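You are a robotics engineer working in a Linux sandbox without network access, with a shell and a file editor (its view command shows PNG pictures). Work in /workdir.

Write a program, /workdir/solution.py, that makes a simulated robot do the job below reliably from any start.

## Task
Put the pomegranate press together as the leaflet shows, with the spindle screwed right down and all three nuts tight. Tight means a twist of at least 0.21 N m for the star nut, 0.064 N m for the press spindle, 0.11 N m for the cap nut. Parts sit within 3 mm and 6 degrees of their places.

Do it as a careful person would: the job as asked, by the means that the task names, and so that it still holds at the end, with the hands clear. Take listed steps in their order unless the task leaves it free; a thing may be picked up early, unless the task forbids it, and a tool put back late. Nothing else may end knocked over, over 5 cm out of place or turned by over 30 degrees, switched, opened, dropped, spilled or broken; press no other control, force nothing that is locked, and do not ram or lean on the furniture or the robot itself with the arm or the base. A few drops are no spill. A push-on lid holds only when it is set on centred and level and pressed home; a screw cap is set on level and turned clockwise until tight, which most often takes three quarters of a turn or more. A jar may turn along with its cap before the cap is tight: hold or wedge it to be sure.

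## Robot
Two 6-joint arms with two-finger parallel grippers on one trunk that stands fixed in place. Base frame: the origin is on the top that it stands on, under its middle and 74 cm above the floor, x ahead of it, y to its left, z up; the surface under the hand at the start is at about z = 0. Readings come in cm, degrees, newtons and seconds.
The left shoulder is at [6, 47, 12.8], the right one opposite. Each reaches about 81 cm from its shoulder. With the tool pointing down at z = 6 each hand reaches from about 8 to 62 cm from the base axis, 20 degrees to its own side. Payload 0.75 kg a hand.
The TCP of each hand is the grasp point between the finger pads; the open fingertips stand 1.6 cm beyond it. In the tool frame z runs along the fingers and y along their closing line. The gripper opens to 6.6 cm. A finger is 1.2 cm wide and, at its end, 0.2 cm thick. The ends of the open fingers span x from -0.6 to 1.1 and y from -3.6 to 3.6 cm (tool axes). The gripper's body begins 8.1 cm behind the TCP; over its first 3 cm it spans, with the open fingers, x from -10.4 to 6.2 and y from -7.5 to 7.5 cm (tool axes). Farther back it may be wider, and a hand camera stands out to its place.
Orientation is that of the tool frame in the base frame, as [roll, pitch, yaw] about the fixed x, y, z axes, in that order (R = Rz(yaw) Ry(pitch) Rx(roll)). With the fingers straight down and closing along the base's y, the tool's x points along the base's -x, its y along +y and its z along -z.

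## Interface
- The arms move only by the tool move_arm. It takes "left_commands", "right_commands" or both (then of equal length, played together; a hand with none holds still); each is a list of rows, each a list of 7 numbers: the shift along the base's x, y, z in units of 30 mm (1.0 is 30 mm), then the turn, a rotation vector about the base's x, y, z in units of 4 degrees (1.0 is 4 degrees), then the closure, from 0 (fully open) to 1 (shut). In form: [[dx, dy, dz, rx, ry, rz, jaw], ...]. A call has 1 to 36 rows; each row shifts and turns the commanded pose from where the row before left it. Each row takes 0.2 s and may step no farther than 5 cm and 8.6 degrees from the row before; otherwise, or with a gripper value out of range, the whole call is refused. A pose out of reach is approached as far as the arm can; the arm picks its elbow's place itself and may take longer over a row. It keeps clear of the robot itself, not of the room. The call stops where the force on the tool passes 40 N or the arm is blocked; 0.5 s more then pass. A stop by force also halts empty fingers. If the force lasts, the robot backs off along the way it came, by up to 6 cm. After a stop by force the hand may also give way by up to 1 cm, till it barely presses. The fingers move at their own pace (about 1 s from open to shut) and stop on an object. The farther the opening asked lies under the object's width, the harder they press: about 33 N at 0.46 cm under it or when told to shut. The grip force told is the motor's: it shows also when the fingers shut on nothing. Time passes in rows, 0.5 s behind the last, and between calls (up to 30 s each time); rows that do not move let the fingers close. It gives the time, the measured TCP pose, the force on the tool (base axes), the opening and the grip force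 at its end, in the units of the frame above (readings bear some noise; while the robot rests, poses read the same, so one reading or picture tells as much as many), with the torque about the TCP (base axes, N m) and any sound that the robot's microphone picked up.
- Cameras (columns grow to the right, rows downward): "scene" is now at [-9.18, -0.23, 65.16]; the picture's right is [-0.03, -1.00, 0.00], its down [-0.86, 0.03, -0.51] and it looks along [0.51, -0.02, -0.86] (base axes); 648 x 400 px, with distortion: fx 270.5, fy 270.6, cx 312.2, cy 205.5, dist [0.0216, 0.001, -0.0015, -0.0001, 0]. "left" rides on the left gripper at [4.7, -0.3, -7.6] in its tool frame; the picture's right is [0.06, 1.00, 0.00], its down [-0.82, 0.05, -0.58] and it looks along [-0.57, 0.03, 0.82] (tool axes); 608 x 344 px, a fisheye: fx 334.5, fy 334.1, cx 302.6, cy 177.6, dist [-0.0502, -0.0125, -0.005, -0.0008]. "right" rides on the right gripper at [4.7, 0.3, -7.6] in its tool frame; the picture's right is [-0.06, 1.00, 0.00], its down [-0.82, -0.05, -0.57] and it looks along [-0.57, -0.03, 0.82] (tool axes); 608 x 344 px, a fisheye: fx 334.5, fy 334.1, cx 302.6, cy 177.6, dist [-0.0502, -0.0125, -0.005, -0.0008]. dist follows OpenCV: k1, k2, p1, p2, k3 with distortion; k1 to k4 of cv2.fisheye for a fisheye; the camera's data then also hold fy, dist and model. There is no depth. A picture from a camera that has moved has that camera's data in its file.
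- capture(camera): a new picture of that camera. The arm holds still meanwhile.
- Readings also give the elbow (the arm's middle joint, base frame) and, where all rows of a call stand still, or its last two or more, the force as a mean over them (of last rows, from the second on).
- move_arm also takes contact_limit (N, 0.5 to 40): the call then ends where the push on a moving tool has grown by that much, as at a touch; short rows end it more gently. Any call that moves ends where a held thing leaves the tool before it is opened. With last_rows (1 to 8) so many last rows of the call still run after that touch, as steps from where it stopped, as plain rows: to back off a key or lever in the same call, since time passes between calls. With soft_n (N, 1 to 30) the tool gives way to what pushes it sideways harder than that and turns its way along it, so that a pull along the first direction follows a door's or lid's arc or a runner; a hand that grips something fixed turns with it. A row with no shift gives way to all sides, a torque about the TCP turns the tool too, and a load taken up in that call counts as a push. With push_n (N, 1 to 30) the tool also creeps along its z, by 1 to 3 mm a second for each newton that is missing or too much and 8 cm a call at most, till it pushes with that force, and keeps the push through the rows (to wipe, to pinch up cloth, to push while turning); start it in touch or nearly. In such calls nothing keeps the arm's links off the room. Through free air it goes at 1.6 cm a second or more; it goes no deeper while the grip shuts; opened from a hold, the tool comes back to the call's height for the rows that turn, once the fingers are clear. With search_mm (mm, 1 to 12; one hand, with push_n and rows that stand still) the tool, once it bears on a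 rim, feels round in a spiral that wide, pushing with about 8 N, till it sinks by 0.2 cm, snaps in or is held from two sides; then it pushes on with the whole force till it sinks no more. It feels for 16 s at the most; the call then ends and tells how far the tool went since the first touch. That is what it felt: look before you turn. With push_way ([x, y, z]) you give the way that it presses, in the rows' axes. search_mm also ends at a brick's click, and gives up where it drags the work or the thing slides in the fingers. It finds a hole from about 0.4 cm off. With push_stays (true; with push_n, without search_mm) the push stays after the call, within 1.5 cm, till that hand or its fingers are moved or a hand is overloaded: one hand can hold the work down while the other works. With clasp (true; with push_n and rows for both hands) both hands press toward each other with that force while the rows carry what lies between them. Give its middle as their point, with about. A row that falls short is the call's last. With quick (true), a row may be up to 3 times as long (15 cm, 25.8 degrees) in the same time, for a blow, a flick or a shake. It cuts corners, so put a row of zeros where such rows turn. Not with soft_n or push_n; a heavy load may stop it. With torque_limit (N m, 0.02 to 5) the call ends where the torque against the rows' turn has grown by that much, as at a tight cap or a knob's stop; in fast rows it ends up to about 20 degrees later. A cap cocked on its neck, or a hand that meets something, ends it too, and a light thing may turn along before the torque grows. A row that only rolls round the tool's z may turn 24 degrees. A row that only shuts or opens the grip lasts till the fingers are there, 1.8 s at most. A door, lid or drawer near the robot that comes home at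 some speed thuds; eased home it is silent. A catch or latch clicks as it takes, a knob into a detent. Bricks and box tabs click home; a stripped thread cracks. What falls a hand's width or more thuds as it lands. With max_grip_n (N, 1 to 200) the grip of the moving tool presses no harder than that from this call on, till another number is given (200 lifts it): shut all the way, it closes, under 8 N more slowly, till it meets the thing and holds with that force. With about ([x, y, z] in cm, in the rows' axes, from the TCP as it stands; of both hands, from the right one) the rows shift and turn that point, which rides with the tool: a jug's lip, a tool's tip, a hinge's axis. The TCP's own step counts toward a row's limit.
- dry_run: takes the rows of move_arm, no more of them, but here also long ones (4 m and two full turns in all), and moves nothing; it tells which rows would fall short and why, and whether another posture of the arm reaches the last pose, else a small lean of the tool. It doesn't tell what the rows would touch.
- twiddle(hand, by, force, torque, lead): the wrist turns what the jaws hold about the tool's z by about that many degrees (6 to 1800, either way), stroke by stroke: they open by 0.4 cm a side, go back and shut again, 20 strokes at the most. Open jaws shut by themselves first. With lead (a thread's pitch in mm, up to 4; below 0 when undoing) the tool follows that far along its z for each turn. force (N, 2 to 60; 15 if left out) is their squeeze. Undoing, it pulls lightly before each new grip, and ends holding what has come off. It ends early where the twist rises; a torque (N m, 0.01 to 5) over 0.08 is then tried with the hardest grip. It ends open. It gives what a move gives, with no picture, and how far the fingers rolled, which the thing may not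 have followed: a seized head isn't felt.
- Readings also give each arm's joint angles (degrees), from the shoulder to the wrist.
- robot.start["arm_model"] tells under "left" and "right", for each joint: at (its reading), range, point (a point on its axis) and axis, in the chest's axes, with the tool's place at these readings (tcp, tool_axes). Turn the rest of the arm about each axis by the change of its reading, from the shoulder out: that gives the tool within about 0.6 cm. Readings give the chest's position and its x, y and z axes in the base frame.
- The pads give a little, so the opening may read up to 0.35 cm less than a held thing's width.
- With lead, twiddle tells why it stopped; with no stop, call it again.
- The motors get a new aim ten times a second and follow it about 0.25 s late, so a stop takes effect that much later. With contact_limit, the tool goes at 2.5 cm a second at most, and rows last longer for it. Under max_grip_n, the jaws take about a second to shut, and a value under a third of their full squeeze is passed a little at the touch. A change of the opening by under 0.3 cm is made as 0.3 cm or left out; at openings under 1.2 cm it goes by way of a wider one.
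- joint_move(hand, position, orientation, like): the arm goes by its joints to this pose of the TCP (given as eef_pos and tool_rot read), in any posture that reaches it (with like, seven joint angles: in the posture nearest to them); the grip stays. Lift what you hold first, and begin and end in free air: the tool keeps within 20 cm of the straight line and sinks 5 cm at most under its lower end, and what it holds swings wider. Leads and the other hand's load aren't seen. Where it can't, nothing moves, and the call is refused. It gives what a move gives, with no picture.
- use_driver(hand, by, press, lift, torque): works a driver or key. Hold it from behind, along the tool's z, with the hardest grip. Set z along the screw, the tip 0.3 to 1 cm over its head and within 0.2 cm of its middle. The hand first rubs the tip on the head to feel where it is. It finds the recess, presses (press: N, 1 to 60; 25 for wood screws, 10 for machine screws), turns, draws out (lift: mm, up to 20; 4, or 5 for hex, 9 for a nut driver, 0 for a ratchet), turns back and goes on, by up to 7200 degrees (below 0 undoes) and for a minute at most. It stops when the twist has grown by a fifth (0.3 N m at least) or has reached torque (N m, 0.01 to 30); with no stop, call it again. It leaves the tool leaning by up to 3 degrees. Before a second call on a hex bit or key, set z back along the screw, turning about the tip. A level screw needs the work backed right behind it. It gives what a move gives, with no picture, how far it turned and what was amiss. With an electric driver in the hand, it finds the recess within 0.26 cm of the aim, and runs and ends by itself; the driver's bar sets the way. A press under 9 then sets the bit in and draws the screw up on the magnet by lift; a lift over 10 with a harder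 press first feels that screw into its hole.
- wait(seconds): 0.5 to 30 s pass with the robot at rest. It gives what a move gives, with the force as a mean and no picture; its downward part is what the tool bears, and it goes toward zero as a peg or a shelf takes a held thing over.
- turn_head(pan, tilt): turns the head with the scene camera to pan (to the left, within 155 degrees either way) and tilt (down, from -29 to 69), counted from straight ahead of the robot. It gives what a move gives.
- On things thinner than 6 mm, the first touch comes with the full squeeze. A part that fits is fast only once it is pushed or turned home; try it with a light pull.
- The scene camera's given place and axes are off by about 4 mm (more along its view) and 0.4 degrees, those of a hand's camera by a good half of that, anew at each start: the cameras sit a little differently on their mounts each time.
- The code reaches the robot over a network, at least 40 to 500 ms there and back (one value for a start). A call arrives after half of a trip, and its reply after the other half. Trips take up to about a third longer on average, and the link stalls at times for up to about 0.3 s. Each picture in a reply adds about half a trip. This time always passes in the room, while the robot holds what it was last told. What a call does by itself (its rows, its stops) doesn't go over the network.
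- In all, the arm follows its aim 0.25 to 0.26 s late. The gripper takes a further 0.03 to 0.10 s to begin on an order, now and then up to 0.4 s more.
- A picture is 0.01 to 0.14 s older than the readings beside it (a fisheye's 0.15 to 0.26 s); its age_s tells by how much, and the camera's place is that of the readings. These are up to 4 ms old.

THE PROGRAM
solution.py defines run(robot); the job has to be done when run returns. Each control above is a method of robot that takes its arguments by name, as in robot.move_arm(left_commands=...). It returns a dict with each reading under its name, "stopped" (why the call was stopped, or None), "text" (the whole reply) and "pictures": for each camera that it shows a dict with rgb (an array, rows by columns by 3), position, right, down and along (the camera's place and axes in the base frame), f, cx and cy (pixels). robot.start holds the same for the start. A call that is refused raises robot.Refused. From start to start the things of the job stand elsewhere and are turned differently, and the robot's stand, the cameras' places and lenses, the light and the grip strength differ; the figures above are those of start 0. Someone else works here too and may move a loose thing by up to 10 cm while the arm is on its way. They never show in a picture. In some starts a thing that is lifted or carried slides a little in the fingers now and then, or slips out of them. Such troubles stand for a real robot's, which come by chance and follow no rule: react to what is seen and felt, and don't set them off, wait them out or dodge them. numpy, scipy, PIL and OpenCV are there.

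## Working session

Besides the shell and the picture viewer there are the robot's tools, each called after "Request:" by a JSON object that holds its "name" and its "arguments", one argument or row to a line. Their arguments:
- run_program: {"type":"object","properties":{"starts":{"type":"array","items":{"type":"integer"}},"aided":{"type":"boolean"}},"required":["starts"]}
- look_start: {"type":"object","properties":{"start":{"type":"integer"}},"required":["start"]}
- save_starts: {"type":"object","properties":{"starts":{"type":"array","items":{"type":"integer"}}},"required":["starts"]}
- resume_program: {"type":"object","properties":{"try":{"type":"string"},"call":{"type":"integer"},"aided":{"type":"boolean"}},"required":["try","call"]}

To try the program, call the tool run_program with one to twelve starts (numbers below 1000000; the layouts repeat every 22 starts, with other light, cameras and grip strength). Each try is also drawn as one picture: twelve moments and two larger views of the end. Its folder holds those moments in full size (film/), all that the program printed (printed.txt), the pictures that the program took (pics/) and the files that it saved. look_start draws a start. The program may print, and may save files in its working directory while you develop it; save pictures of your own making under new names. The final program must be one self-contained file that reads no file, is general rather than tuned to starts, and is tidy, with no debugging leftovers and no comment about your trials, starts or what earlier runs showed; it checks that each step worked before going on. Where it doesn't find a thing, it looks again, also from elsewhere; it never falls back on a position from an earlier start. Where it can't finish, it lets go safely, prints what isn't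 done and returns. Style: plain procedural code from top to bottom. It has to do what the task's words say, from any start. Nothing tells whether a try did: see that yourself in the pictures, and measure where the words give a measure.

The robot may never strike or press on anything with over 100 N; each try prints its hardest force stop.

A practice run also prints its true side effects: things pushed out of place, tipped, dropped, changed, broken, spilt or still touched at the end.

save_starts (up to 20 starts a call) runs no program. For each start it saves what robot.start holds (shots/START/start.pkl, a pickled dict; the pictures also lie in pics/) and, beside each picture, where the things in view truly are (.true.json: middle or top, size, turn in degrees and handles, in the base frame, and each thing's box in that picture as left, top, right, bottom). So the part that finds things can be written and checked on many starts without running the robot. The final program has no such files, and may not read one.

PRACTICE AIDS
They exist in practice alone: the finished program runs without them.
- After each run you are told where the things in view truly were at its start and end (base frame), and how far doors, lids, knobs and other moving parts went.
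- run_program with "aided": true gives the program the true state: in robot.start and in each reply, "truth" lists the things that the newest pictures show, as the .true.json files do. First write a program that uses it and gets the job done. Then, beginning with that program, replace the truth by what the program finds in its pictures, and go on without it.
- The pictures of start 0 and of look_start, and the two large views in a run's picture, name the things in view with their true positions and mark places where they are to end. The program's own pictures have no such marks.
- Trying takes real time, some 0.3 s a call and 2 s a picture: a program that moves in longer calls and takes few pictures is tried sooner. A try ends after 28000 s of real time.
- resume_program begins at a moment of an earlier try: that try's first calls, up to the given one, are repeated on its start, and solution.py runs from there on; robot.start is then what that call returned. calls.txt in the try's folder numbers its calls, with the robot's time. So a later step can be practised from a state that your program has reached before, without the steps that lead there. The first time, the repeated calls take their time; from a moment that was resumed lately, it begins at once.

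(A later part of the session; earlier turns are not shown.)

```bash
cd /workdir; cat src/e_parts.py | sed -n 1,175p; grep -n "def tool_pose" -A8 src/*.py; grep -n "def nod" -A3 src/a_geo.py; cat e19.py; cat src/x_tail.py
```

```text
from b_solid import *
# ---------------------------------------------------------------- the parts of the press (cm, each standing on z = 0)

RODS, ROD_TOP, THREAD_END = (-6.8, 6.8), 19.0, 17.3
CUP_RING = (0.0, -8.4)
PEGS, RIDGES, BOARD = (-10.5, -5.5), (5.3, 9.9), 0.78
RACK_PLACES = {"tube": [(x, 0, 0.8) for x in PEGS], "washer": [(x, 0, 1.57) for x in RIDGES], "spindle": [(0, 0, 0.8)]}
LEAFLET = np.array([15.2, 21.25, 26.3])


def rounded(corners, radius):
    """Points along a polygon with rounded corners."""
    corners = np.array(corners, float)
    arcs = []
    for before, corner, after in zip(np.roll(corners, 1, 0), corners, np.roll(corners, -1, 0)):
        u, v = unit(before - corner), unit(after - corner)
        half = np.arccos(u @ v) / 2
        centre = corner + unit(u + v) * radius / np.sin(half)
        ends = corner + np.array([u, v]) * radius / np.tan(half) - centre
        arcs.append(centre + unit(np.linspace(*ends, 4)) * radius)
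    return np.vstack([np.r_[a, np.linspace(a[-1], b[0], 12)[1:-1]] for a, b in zip(arcs, arcs[1:] + arcs[:1])])


def lobed(inner, outer, lobes, count):
    wave = (1 - np.cos(lobes * np.arange(count) * 2 * np.pi / count)) / 2
    return circle(inner + (outer - inner) * wave, count)


def turned(profile, rings, sides=()):
    """A round part from its profile, its sharp rims (radius, z, points) and its walls (r0, z0, r1, z1, points)."""
    shape = new_shape()
    add_lathe(shape, profile)
    for radius, z, count in rings:
        add_ring(shape, radius, z, count=count)
    for *wall, count in sides:
        add_side(shape, *wall, count=count)
    shape.posts = [(0, 0, max(r for r, _ in profile), max(z for _, z in profile))]
    return shape


def base_shape():
    shape = turned([(3.4, 1.4), (2.5, 2.2), (2.5, 5.2), (3.2, 6.1), (3.2, 6.2), (0, 6.2)], [(3.2, 6.2, 48)])
    outline = rounded([(8.96, 5.1), (-8.96, 5.1), (-8.96, -3.98), (-3.58, -11.91), (3.58, -11.91), (8.96, -3.98)], 2.0)
    add_hull(shape, [(*xy, z) for xy in outline * 0.985 for z in (0, 1.28)])
    add_loop(shape, outline, 1.345)
    add_ring(shape, 2.6, 1.7, CUP_RING)
    shape.posts += [(0, -7.5, 5, 1.7)] + [(x, y, 5, 1.4) for x in (-4.6, 4.6) for y in (-3, 1.2)]
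    rod = [(1.3, 1.4), (1, 2.4), (1, 6.2), (0.39, 6.2), (0.39, 18.8), (0.27, ROD_TOP), (0, ROD_TOP)]
    for x in RODS:
        add_lathe(shape, rod, (x, 0))
        add_ring(shape, 1, 6.21, (x, 0), 20)
        add_ring(shape, 0.27, ROD_TOP, (x, 0), 10)
        add_side(shape, 1, 2.7, 1, 6, (x, 0), 6)
        add_side(shape, 0.395, 6.5, 0.395, 17.2, (x, 0), 24)
        add_side(shape, 0.4, 17.5, 0.4, 18.7, (x, 0), 6)
        shape.posts += [(x, 0, 1, 6.2), (x, 0, 0.4, ROD_TOP)]
    return shape


def pan_shape():
    shape = turned([(0, 0), (4.68, 0), (4.68, 1.6), (4.44, 1.6), (4.42, 0.42), (0.28, 0.42), (0.28, 1.25), (0, 1.25)],
                   [(4.68, 1.6, 64), (4.44, 1.6, 64), (4.32, 0.42, 48), (4.68, 0, 48), (0.18, 1.28, 8)],
                   [(4.68, 0, 4.68, 1.6, 4), (0.28, 0.42, 0.28, 1.1, 3)])
    for x in RODS:
        side = np.sign(x)
        add_block(shape, (4.55 * side, 8.2 * side), (-1.28, 1.28), (0, 0.42), (10, 8))
        add_ring(shape, 0.47, 0.42, (x, 0), 20)
        add_block(shape, (0.53 * side, 0.74 * side), (-4.7, -7.75), (0, 1.16), (0, 10))
        shape.posts.append((x, 0, 1.7, 0.45))
    shape.posts += [(0, -5.5, 1, 1.2), (0, -7, 1, 1.2)]
    return shape


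def bar_shape():
    shape = new_shape()
    add_block(shape, (-8.2, 8.2), (-1.6, 1.6), (0, 1.8), (60, 14), foot=True)
    for x, radius in ((RODS[0], 0.475), (0, 0.68), (RODS[1], 0.475)):
        add_ring(shape, radius, 1.8, (x, 0), 24)
    shape.posts = [(x, 0, 1.8, 1.8) for x in np.linspace(-6.8, 6.8, 9)]
    return shape


def rack_shape():
    shape = turned([(1.29, 0.8), (1.29, 3), (0.62, 3), (0.62, 0.8)], [(1.29, 3, 32), (0.62, 3, 20), (1.29, 0.8, 24)],
                   [(1.29, 0.8, 1.29, 3, 5)])
    add_block(shape, (-12.48, 11.48), (-2.99, 2.99), (0, BOARD), (36, 10), foot=True)
    for x in RIDGES:
        add_block(shape, (x - 0.36, x + 0.36), (-2.48, 2.48), (BOARD, 1.57), (2, 10))
        shape.posts += [(x, y, 0.4, 1.6) for y in np.linspace(-2.2, 2.2, 7)]
    shape.posts += [(x, 0, 0.5, 3.6) for x in PEGS]
    shape.posts += [(x, y, 1.55, BOARD) for x in np.linspace(-11, 10, 12) for y in (-1.5, 1.5)]
    return shape


def star_shape():
    shape = turned([(0.89, 0), (0.89, 0.7), (1.27, 0.7), (1.27, 1.59), (1.0, 1.72), (0, 1.8)], [(0.89, 0, 20)])
    for z in (0.7, 1.59):
        add_loop(shape, lobed(1.3, 1.6, 6, 48), z)
    for angle in (30, 90, 150):
        add_hull(shape, apply(spin(angle), box((-1.52, 1.52), (-0.2, 0.2), (0.7, 1.57))))
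    shape.posts = [(0, 0, 1.6, 1.8)]
    return shape


def square_edges(shape, half, z, count):
    corners = [(half, half, z), (-half, half, z), (-half, -half, z), (half, -half, z)]
    for a, b in zip(corners, corners[1:] + corners[:1]):
        add_line(shape, a, b, count)


def grip_shape():
    shape = turned([(2.6, 0), (2.69, 0.16), (2.69, 0.96), (2.56, 1.2), (0, 1.2)], [])
    for z in (0.16, 0.96):
        add_loop(shape, lobed(2.88, 2.715, 12, 96), z)
    square_edges(shape, 0.4, 1.2, 8)
    shape.posts = [(0, 0, 2.88, 1.2)]
    return shape


def spindle_shape():
    collar = [(1.2, 3.86), (1.31, 3.96), (1.31, 5.93), (1.2, 6.03)]
    shape = turned([(0, 0), (0.33, 0), (0.56, 0.7), (0.56, 3.86), *collar, (0.29, 6.03), (0.29, 8.1), (0, 8.2)],
                   [(0.33, 0, 10), *[(*rim, 32) for rim in collar], (0.2, 8.18, 14)],
                   [(0.33, 0, 0.52, 0.7, 3), (0.585, 0.8, 0.585, 3.8, 10), (1.31, 4, 1.31, 5.9, 8),
                    (0.29, 7.3, 0.29, 8, 5)])
    add_hull(shape, box((-0.38, 0.38), (-0.38, 0.38), (6, 7.16)))
    for z in (6.03, 7.17):
        square_edges(shape, 0.39, z, 3)
    for x, y, _ in box((-0.39, 0.39), (-0.39, 0.39), (0,)):
        add_line(shape, (x, y, 6), (x, y, 7.2), 5)
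    shape.posts = [(0, 0, 1.3, 6), (0, 0, 0.5, 8.2)]
    return shape


def leaflet_shape():
    """The leaflet leans back from its lower edge."""
    shape = new_shape()
    corners = [(0, -LEAFLET[1], 0), (0, LEAFLET[1], 0), LEAFLET, LEAFLET * (1, -1, 1)]
    add_hull(shape, corners + [LEAFLET * (1, 1, 0), LEAFLET * (1, -1, 0)])
    for a, b in zip(corners, corners[1:] + corners[:1]):
        add_line(shape, a, b, 25)
    shape.posts = [(x, y, 3, 0.5) for x in (3, 8, 13) for y in np.linspace(-18.5, 18.5, 11)]
    return shape


SHAPES = {
    "leaflet": leaflet_shape(),
    "base": base_shape(),
    "rack": rack_shape(),
    "cup": turned([(0, 0), (2.39, 0), (2.39, 4), (2.13, 4), (2.08, 0.38), (0, 0.38)],
                  [(2.39, 4, 48), (2.13, 4, 48), (2.39, 0.05, 48), (2.03, 0.38, 32)], [(2.39, 0.3, 2.39, 3.7, 8)]),
    "catcher": turned([(0, 0), (1.7, 0), (1.9, 1.8), (2.71, 1.8), (2.71, 2), (1.82, 2), (1.52, 0.28), (0, 0.28)],
                      [(2.71, 2, 48), (1.82, 2, 48), (1.52, 0.28, 32)]),
    "pan": pan_shape(),
    "disc": turned([(0, 0), (2.72, 0), (2.72, 1.0), (2.6, 1.2), (0, 1.2)],
                   [(2.72, 1.1, 64), (0.31, 1.2, 20), (2.7, 0, 32)]),
    "basket": turned([(3.095, 0), (3.095, 5.5), (2.865, 5.5), (2.865, 0)],
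                     [(3.095, 5.5, 64), (2.865, 5.5, 64), (3.095, 0, 48), (2.865, 0, 48)],
                     [(3.095, 0.3, 3.095, 5.2, 12)]),
    "plunger": turned([(0, 0), (2.72, 0), (2.72, 0.45), (0.8, 0.45), (0.8, 5.7), (0.72, 5.8), (0, 5.8)],
                      [(2.72, 0, 48), (2.72, 0.45, 48), (0.72, 5.8, 32)], [(0.8, 0.45, 0.8, 5.7, 12)]),
    "tube": turned([(0.8, 0), (0.8, 9.1), (0.47, 9.1)], [(0.8, 9.1, 28), (0.47, 9.1, 18), (0.8, 0, 20)],
                   [(0.8, 0, 0.8, 9.1, 20)]),
    "bar": bar_shape(),
    "washer": turned([(0.44, 0), (0.8, 0), (0.8, 0.18), (0.44, 0.18)],
                     [(0.8, 0.18, 28), (0.44, 0.18, 18), (0.8, 0, 28)]),
    "star": star_shape(),
    "spindle": spindle_shape(),
    "grip": grip_shape(),
    "cap": turned([(1.1, 0), (1.1, 1.3), (0.6, 1.65), (0, 1.8)],
                  [(1.1, 0, 32), (1.1, 1.3, 32)], [(1.1, 0, 1.1, 1.3, 4)]),
}
ROUND = ("cup", "catcher", "disc", "basket", "plunger", "tube", "washer", "cap")
SHAPES["plunger"].posts = [(0, 0, 2.75, 0.5), (0, 0, 0.8, 5.8)]
PLUNGER_TOP = turned([(0.72, 5.8), (0, 5.8)], [(0.72, 5.8, 48)])
src/c_arm.py:60:def tool_pose(point, azimuth, lean=0.0):
src/c_arm.py-61-    """Fingers down, camera facing the azimuth; a lean swings the fingertips that way."""
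src/c_arm.py-62-    return flat(*point, azimuth) @ nod(180 - lean)
src/c_arm.py-63-
src/c_arm.py-64-
src/c_arm.py-65-def read_pose(reply, side):
src/c_arm.py-66-    turn = Rotation.from_euler("xyz", reply[side + "_tool_rot"], degrees=True)
src/c_arm.py-67-    return pose(reply[side + "_eef_pos"], turn.as_matrix())
def exp(robot):
    job=restore(robot,'060_start1006','ready'); job.reply=robot.start
    command(job,'wait',seconds=0.5)
    r=job.arms['right']; lose_aim(r); r.jaw=1-r.gap/FULL_GAP
    while not job.things['cup'].done:
        if not keep_trying(job,fit_next_part): break
        mark(job,[n for n in STEPS if job.things[n].done][-1])
def run(robot): logged(exp,robot)
import pickle, os, sys, time, numpy as np
np.set_printoptions(precision=2,suppress=True,linewidth=250)
np.set_printoptions(legacy='1.25')
NAMES={'press base':'base','juice cup':'cup','seed catcher':'catcher','juice pan':'pan','drain disc':'disc','press basket':'basket','press plunger':'plunger','spacer tube':'tube','crossbar':'bar','washer':'washer','star nut':'star','press spindle':'spindle','hand grip':'grip','cap nut':'cap'}
def truth_pose(o):
    k=NAMES[o['name']]; c=np.array(o['centre']); T=flat(*c,o['yaw'])@pose(R=rot((o['tilt'],0,0)))
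    return T@pose((0,{'base':3.4,'pan':1.58}.get(k,0),-o['size'][2]/2))
def truth_things(truth):
    out={}
    for o in truth or []:
        if o['name'] in NAMES:
            k=NAMES[o['name']]; n=k
            if k in('tube','washer','star'): n=k+(' 2' if k+' 1' in out else ' 1')
            out[n]=truth_pose(o)
    return out
class Spy:
    "records calls and pictures"
    def __init__(s,robot): s.r=robot; s.start=robot.start; s.Refused=robot.Refused; s.log=[]; s.n=0; s.last=robot.start; s.truth=robot.start.get('truth'); s.known=truth_things(s.truth); s.job=None; os.makedirs('shots',exist_ok=True)
    def __getattr__(s,name):
        def call(**kw):
            if s.last.get('time',0)>CAP[0]: raise SystemError('dev time cap')
            r=getattr(s.r,name)(**kw)
            if 'time' in r and 'left_eef_pos' in r: s.last=r
            for c,p in (r.get('pictures') or {}).items():
                s.truth=r.get('truth'); s.known.update(truth_things(s.truth)); p=dict(p); p['rgb']=cv2.imencode('.jpg',p['rgb'],[1,97,cv2.IMWRITE_JPEG_SAMPLING_FACTOR,0x111111])[1]
                pickle.dump(dict(cam=c,pic=p,truth=r.get('truth'),call=len(s.log)+1,job=frozen(s.job),state={k:v for k,v in s.last.items() if k not in('pictures','text','truth')}),open(f'shots/{s.n:03d}.pkl','wb')); s.n+=1; SHOT[0]=s.n-1
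            s.log.append((name,kw,{k:v for k,v in r.items() if k not in('pictures','truth')}))
            extra=[l for l in r.get('text','').split('\n') if any(w in l for w in ('sound','heard','thud','crack','click'))] if name!='capture' else []
            if (r.get('stopped') and 'torque_limit' not in kw) or extra: print('  !!',len(s.log),name,r.get('stopped'),extra)
            return r
        return call
    def save(s,**extra): pickle.dump(dict(log=s.log,**extra),open('data.pkl','wb'))
SHOT=[0]; CAP=[3100]
def debug_trouble(job,th=None):
    if th is None: return
    B=job.robot.known.get('base'); n=len(job.robot.log); open(f'state_t{n}.pkl','wb').write(frozen(job))
    print('  ? call',n,'shot',SHOT[0],'t',job.reply.get('time'),'est',world(th)[:3,3],[(P[:3,3].round(1).tolist(),round(tilt_of(P))) for m,P in job.robot.known.items() if m.split()[0]==th.kind])
def frozen(job):
    if job is None: return None
    r,rep=job.robot,job.reply; job.robot=None; job.reply={k:v for k,v in rep.items() if k not in('pictures','truth')}
    for t in job.things.values(): t.shape=None
    b=pickle.dumps(job); job.robot,job.reply=r,rep
    for t in job.things.values(): t.shape=SHAPES[t.kind]
    return b
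def thaw(b,robot=None):
    job=pickle.loads(b); job.robot=robot; vars(job).setdefault('wall',68.); vars(job).setdefault('wood',{c:np.array([4.9,.23,.35]) for c in('scene','left','right')})
    for t in job.things.values():
        t.shape=SHAPES[t.kind]
        vars(t).setdefault('failed',[]); vars(t).setdefault('hemmed_in',0.); vars(t).setdefault('fallen',False); vars(t).setdefault('measured',False); t.holder=job.things['base']
        if hasattr(t,'spec'): t.spec=PARTS.get('lying '*t.lying+t.kind,PARTS[t.kind]); t.hover=t.depth+(2.8 if is_keyed(t) else 1.8); vars(t).setdefault('held_match',1.)
    if robot is not None: robot.job=job
    return job
def mark(job,name):
    open(f'state_{name}.pkl','wb').write(frozen(job)); print(f'== {name} call {len(job.robot.log)} shot {SHOT[0]} t={job.reply.get("time")}',flush=True)
def restore(robot,run,name): return thaw(open(f'/workdir/runs/{run}/state_{name}.pkl','rb').read(),robot)

_search=search
def draw(view,bodies,solids,tag):
    if not view.lens.fisheye: return
    im=cv2.resize((255*(view.rgb[:,:,::-1]/255.)**.75).astype(np.uint8),None,fx=1.5,fy=1.5,interpolation=cv2.INTER_CUBIC) if not hasattr(view,'im') else view.im
    for b in bodies:
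        e=visible_edges(view,b,list(bodies)+list(solids))
        if not len(e.index): continue
        find_edges(e,2); w=edge_errors(e,1.0)[2]
        for p,ww in zip(e.pixels,w): cv2.circle(im,tuple(np.round(((p+.5)*1.5-.5)*16).astype(int)),16,(0,255,0) if ww>.15 else (255,0,255),-1,cv2.LINE_AA,4)
    if not hasattr(view,'im'): view.no=SHOT[0]; view.tag=''
    view.im=im; view.tag+=tag+' '; o=im[::-1,::-1].copy(); cv2.putText(o,f'{view.no} {view.tag}',(4,16),0,.6,(0,255,255),1)
    os.makedirs('fits',exist_ok=True); cv2.imwrite(f'fits/{view.no:03d}.jpg',o,[1,85])
def search(view,body,bodies,solids,*a,**k):
    m=_search(view,body,bodies,solids,*a,**k); draw(view,bodies,solids,f"{getattr(bodies[0],'name','')} {m:.2f}"); return m
def nearest_true(job,th):
    T=truth_things(job.robot.truth); B=job.robot.known.get('base'); est=inv(job.things['base'].T)@world(th)
    c=[inv(B)@P for n,P in T.items() if n.split()[0]==th.kind and B is not None]
    return (min(c,key=lambda P:norm(P[:3,3]-est[:3,3])) if c else None),est
def truly(job,th):
    P,est=nearest_true(job,th); B=job.robot.known.get('base')
    return '' if P is None else f'| true {P[:3,3]} tilt {tilt_of(P):.0f} yaw {yaw_of(P):.0f} base {as_six(B)[[0,1,5]].round(1)}'
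def debug_truth(job,arm):
    th=arm.load; P,est=nearest_true(job,th)
    if P is not None:
        mid=(0,0,th.shape.corners[:,2].max()/2)
        print('  est-true (mid)',apply(est,mid)-apply(P,mid),'tilt',round(tilt_of(est),1),round(tilt_of(P),1),'yaw',round(wrap(2*(yaw_of(est)-yaw_of(P)))/2,1) if is_keyed(th) else '')
_new_job=new_job; _run=run
def new_job(robot):
    job=_new_job(robot)
    if isinstance(robot,Spy): robot.job=job
    return job
def logged(f,robot):
    "runs f with prints going to log.txt; only a digest is printed"
    import io,contextlib,traceback
    robot=Spy(robot)
    with open('log.txt','w',buffering=1) as out, contextlib.redirect_stdout(out):
        try: f(robot)
        except Exception: print('CRASH',traceback.format_exc()[-900:])
    robot.save(); L=open('log.txt').read().split('\n'); last=[l for l in L if l.startswith('==')][-1:]
    print(last,[l[:70] for l in L if l.startswith(('Trouble','CRASH','Not','The'))][:8])
def run(robot): logged(_run,robot)
```

```bash
cd /workdir; grep -n "def may_lie_askew" -A6 src/*.py; grep -n "fallen" src/g_move.py src/h_look.py; grep -n "def hand_view" -A14 src/h_look.py; grep -n "def make_view" -A16 src/*.py; grep -n "def put_on_seat" -A8 src/*.py; grep -n "def agreement" -A14 src/d_fit.py; cat e17.py; cat ghost.py | head -70; sed -n 1,30p runs/074_start1039/calls.txt | head -3; tail -5 runs/074_start1039/calls.txt; grep -n turn_head runs/074_start1039/calls.txt | tr '\n' ';'; grep -n turn_head runs/074_start1041/calls.txt | tr '\n' ';'
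```

```text
src/g_move.py:26:def may_lie_askew(thing):
src/g_move.py-27-    return thing.kind not in ("spindle", "washer")
src/g_move.py-28-
src/g_move.py-29-
src/g_move.py-30-def turn_on_seat(thing):
src/g_move.py-31-    turn = yaw_of(inv(thing.holder.T) @ world(thing))
src/g_move.py-32-    return round(turn / thing.spec.turn) * thing.spec.turn if is_keyed(thing) else turn
src/g_move.py:66:        thing.fallen = may_lie_askew(thing)
27:def hand_view(job, arm):
28-    picture = job.robot.capture(camera=arm.side)["pictures"][arm.side]
29-    view = make_view(picture, frame(hand_pose(arm) @ arm.mount), job.wood[arm.side])
30-    view.mask = finger_mask(view.lens, arm.mount, arm.gap)
31-    return view
32-
33-
34-def looking_at(arm, point, distance, azimuth, lean=0.0, bank=0.0):
35-    """The tool pose that shows the point between the fingers."""
36-    T = tool_pose((0, 0, 0), azimuth, lean) @ pose(R=rot((bank, 0, 0)))
37-    return shifted(T, point - apply(T @ arm.mount, (0, 0, distance)))
38-
39-
40-def bring_camera(job, arm, point, distance, like, lean_cost=0.25):
41-    """Travels to a free pose, turned much like the given one, from which the hand's camera shows the point."""
src/d_fit.py:22:def make_view(picture, camera, wood=None):
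src/d_fit.py-23-    """A picture prepared for edge search, taken from the frame camera, which shows the table in the tints wood."""
src/d_fit.py-24-    rgb = picture["rgb"].astype(np.float32)
src/d_fit.py-25-    light = blurred((rgb + 6) ** GAMMA, 0.7)
src/d_fit.py-26-    return Record(lens=lens_of(picture), rgb=rgb, light=light, camera=camera, wood=wood, mask=None, focus=None)
src/d_fit.py-27-
src/d_fit.py-28-
src/d_fit.py-29-def pixels_of(view, points):
src/d_fit.py-30-    return project(view.lens, apply(inv(world(view.camera)), points))
src/d_fit.py-31-
src/d_fit.py-32-
src/d_fit.py-33-def unhidden(view, points, solids):
src/d_fit.py-34-    eye = world(view.camera)[:3, 3]
src/d_fit.py-35-    rays = points - eye
src/d_fit.py-36-    free = np.ones(len(points), bool)
src/d_fit.py-37-    limit = 1 - 0.07 / norm(rays)
src/d_fit.py-38-    for solid in solids:
src/g_move.py:39:def put_on_seat(thing):
src/g_move.py-40-    thing.T, thing.parent = raised(flat(*thing.seat, turn_on_seat(thing)), thing.spec.slack), thing.holder
src/g_move.py-41-
src/g_move.py-42-
src/g_move.py-43-def command(job, name, **arguments):
src/g_move.py-44-    """Calls the robot and takes over its readings."""
src/g_move.py-45-    try:
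src/g_move.py-46-        job.reply = getattr(job.robot, name)(**arguments)
src/g_move.py-47-    except job.robot.Refused as refusal:
146:def agreement(view, bodies, solids):
147-    """How well the bodies' visible edges lie on edges of the picture, from 0 to 1."""
148-    weights = [np.zeros(3)]
149-    for body in bodies:
150-        edges = visible_edges(view, body, bodies + solids)
151-        if len(edges.index):
152-            find_edges(edges, 2)
153-            weights.append(edge_errors(edges, 1.5)[2])
154-    return float(np.concatenate(weights).mean())
def exp(robot):
    job=restore(robot,'055_start417','t508'); job.reply=robot.start
    job.things['washer 2'].fallen=True
    free_hands(job); look_round(job)
    while not job.things['washer 2'].done:
        if not keep_trying(job,fit_next_part): break
        mark(job,[n for n in STEPS if job.things[n].done][-1])
def run(robot): logged(exp,robot)
import sys,time,io,contextlib,traceback
exec(open('rp.py').read())
import t4
def upd(arm): arm.hand.T=hand_pose(arm)
ROWS=[0]
def follow(job,arm,path,free=True,**o): arm.q=np.array(path[-1]); upd(arm); ROWS[0]+=len(path)+8; return True
def set_gap(job,arm,gap,force=200): arm.jaw=1-gap/6.6; arm.gap=gap if gap else 3.0; ROWS[0]+=10
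def relax(job,arm): ROWS[0]+=5
def regain_aim(job,arm): pass
def roll(job,arm,d,**o): arm.q[5]+=d; upd(arm); return 'torque_limit' not in o
def hand_view(job,arm): ROWS[0]+=10
def look_past_load(*a): pass
def measure_held(*a,**k): return .5
def measure_base(*a): return .5
def close_on(job,arm,thing,spec,force): arm.jaw=1; arm.gap=spec.width; ROWS[0]+=10
def follow_base(*a): return .5
def measure_spindle(job,arm,thing): thing.measured=True
def is_threaded(*a): return True
def measure_loose(*a): ROWS[0]+=10
def measure_seated(job,arm,thing,*a): return .5,flat(*thing.seat,yaw_of(thing.T))
def calibrate_mount(*a): pass
def calibrate_arm(job,arm,*a): arm.calibrated=True
def tighten(*a): return 1
def plunger_offset(*a): return np.zeros(3)
SP=pickle.load(open('v/spindles.pkl','rb'))
for k in (12,16): SP[k]=SP[k]@pose((0,0,4.1))@pose(R=rot((180,0,0)))@pose((0,0,-4.1))
def look_round(job): [park(job,a) for a in job.arms.values()]
def truly(*a): return ''
def debug_truth(*a): pass
def mark(*a): pass
for k in eval(sys.argv[1]) if __name__=='__main__' else []:
    job=thaw(open(f'v/job{k}.pkl','rb').read()); T=t4.truth_all(k); sh=(T['base']-job.things['base'].T)[:3,3]*(1,1,0); job.reply={h+n:[0,0,0] for h in ('left','right') for n in('_force','_ft_torque','_finger_force')}; job.reply['stopped']=None
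    for n,th in job.things.items():
        if n=='spindle':
            th.T=shifted(SP[k],-sh); th.seen=True
        if not th.seen:
            c=[X for m,X in T.items() if m.split()[0]==th.kind]; o=job.things['star 1'].T
            th.T=shifted(flat(*max(c,key=lambda X:norm((X-o)[:3,3]))[:2,3]),-sh); th.seen=True
    map_clutter(job,t4.views(k)[0]); job.wall=wall_foot(t4.views(k)[0],job.edge)-1
    job.arms['right'].calibrated=True; out=[]; ROWS[0]=0; t0=time.time()
    for a in job.arms.values(): a.aim_known=True
    for n in STEPS:
        th=job.cur=job.things[n]; f=io.StringIO(); err=''
        with contextlib.redirect_stdout(f):
            st=frozen(job)
            try: fit_next_part(job)
            except Trouble as e:
                open(f'v/g{k}_{n}.pkl','wb').write(st); open(f'v/g{k}_{n}_end.pkl','wb').write(frozen(job))
                err=f'!!{e} [{traceback.extract_tb(e.__traceback__)[-2].name}]'; th.T=flat(*th.spec.seats[th.number]); th.parent=job.things['base']; th.done=True
                for a in job.arms.values(): a.load=None; a.q=motor_angles(a,tool_pose((27,54*np.sign(SHOULDER[a.side][1]),27),0)); upd(a)
        L=f.getvalue().split('\n'); g=[l.split()[1] for l in L if l.startswith('  grasp')]; h=[l.split()[1][0]+l.split()[2]+l.split()[3][:4] for l in L if l.startswith('  handover')]
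        if h or err or min(map(float,g+['9']))<1: out.append(f"{n} {' '.join(g+h)} {err}")
        if 'dragged' in f.getvalue(): out.append('DRAG '+n+' '+str([l.split(']')[0][9:] for l in L if 'dragged' in l])+str(round(base_strain(job.things['base'].T),1)))
    print(k,round(time.time()-t0),ROWS[0]//5,out,flush=True)
1 1.2 s joint_move
2 9.0 s move_arm
3 9.8 s move_arm
319 735.8 s capture
320 743.8 s turn_head
321 743.8 s capture
322 751.6 s turn_head
323 751.6 s capture
6:6 15.2 s turn_head;36:36 99.2 s turn_head;293:293 640.5 s turn_head;295:295 647.7 s turn_head;301:301 670.6 s turn_head;308:308 698.6 s turn_head;310:310 705.8 s turn_head;312:312 713.4 s turn_head;314:314 720.9 s turn_head;316:316 728.2 s turn_head;318:318 735.8 s turn_head;320:320 743.8 s turn_head;322:322 751.6 s turn_head;5:5 15.7 s turn_head;37:37 106.2 s turn_head;187:187 452.9 s turn_head;230:230 565.9 s turn_head;242:242 604.4 s turn_head;258:258 648.4 s turn_head;272:272 683.0 s turn_head;277:277 701.8 s turn_head;290:290 739.9 s turn_head;306:306 778.1 s turn_head;319:319 812.9 s turn_head;
```

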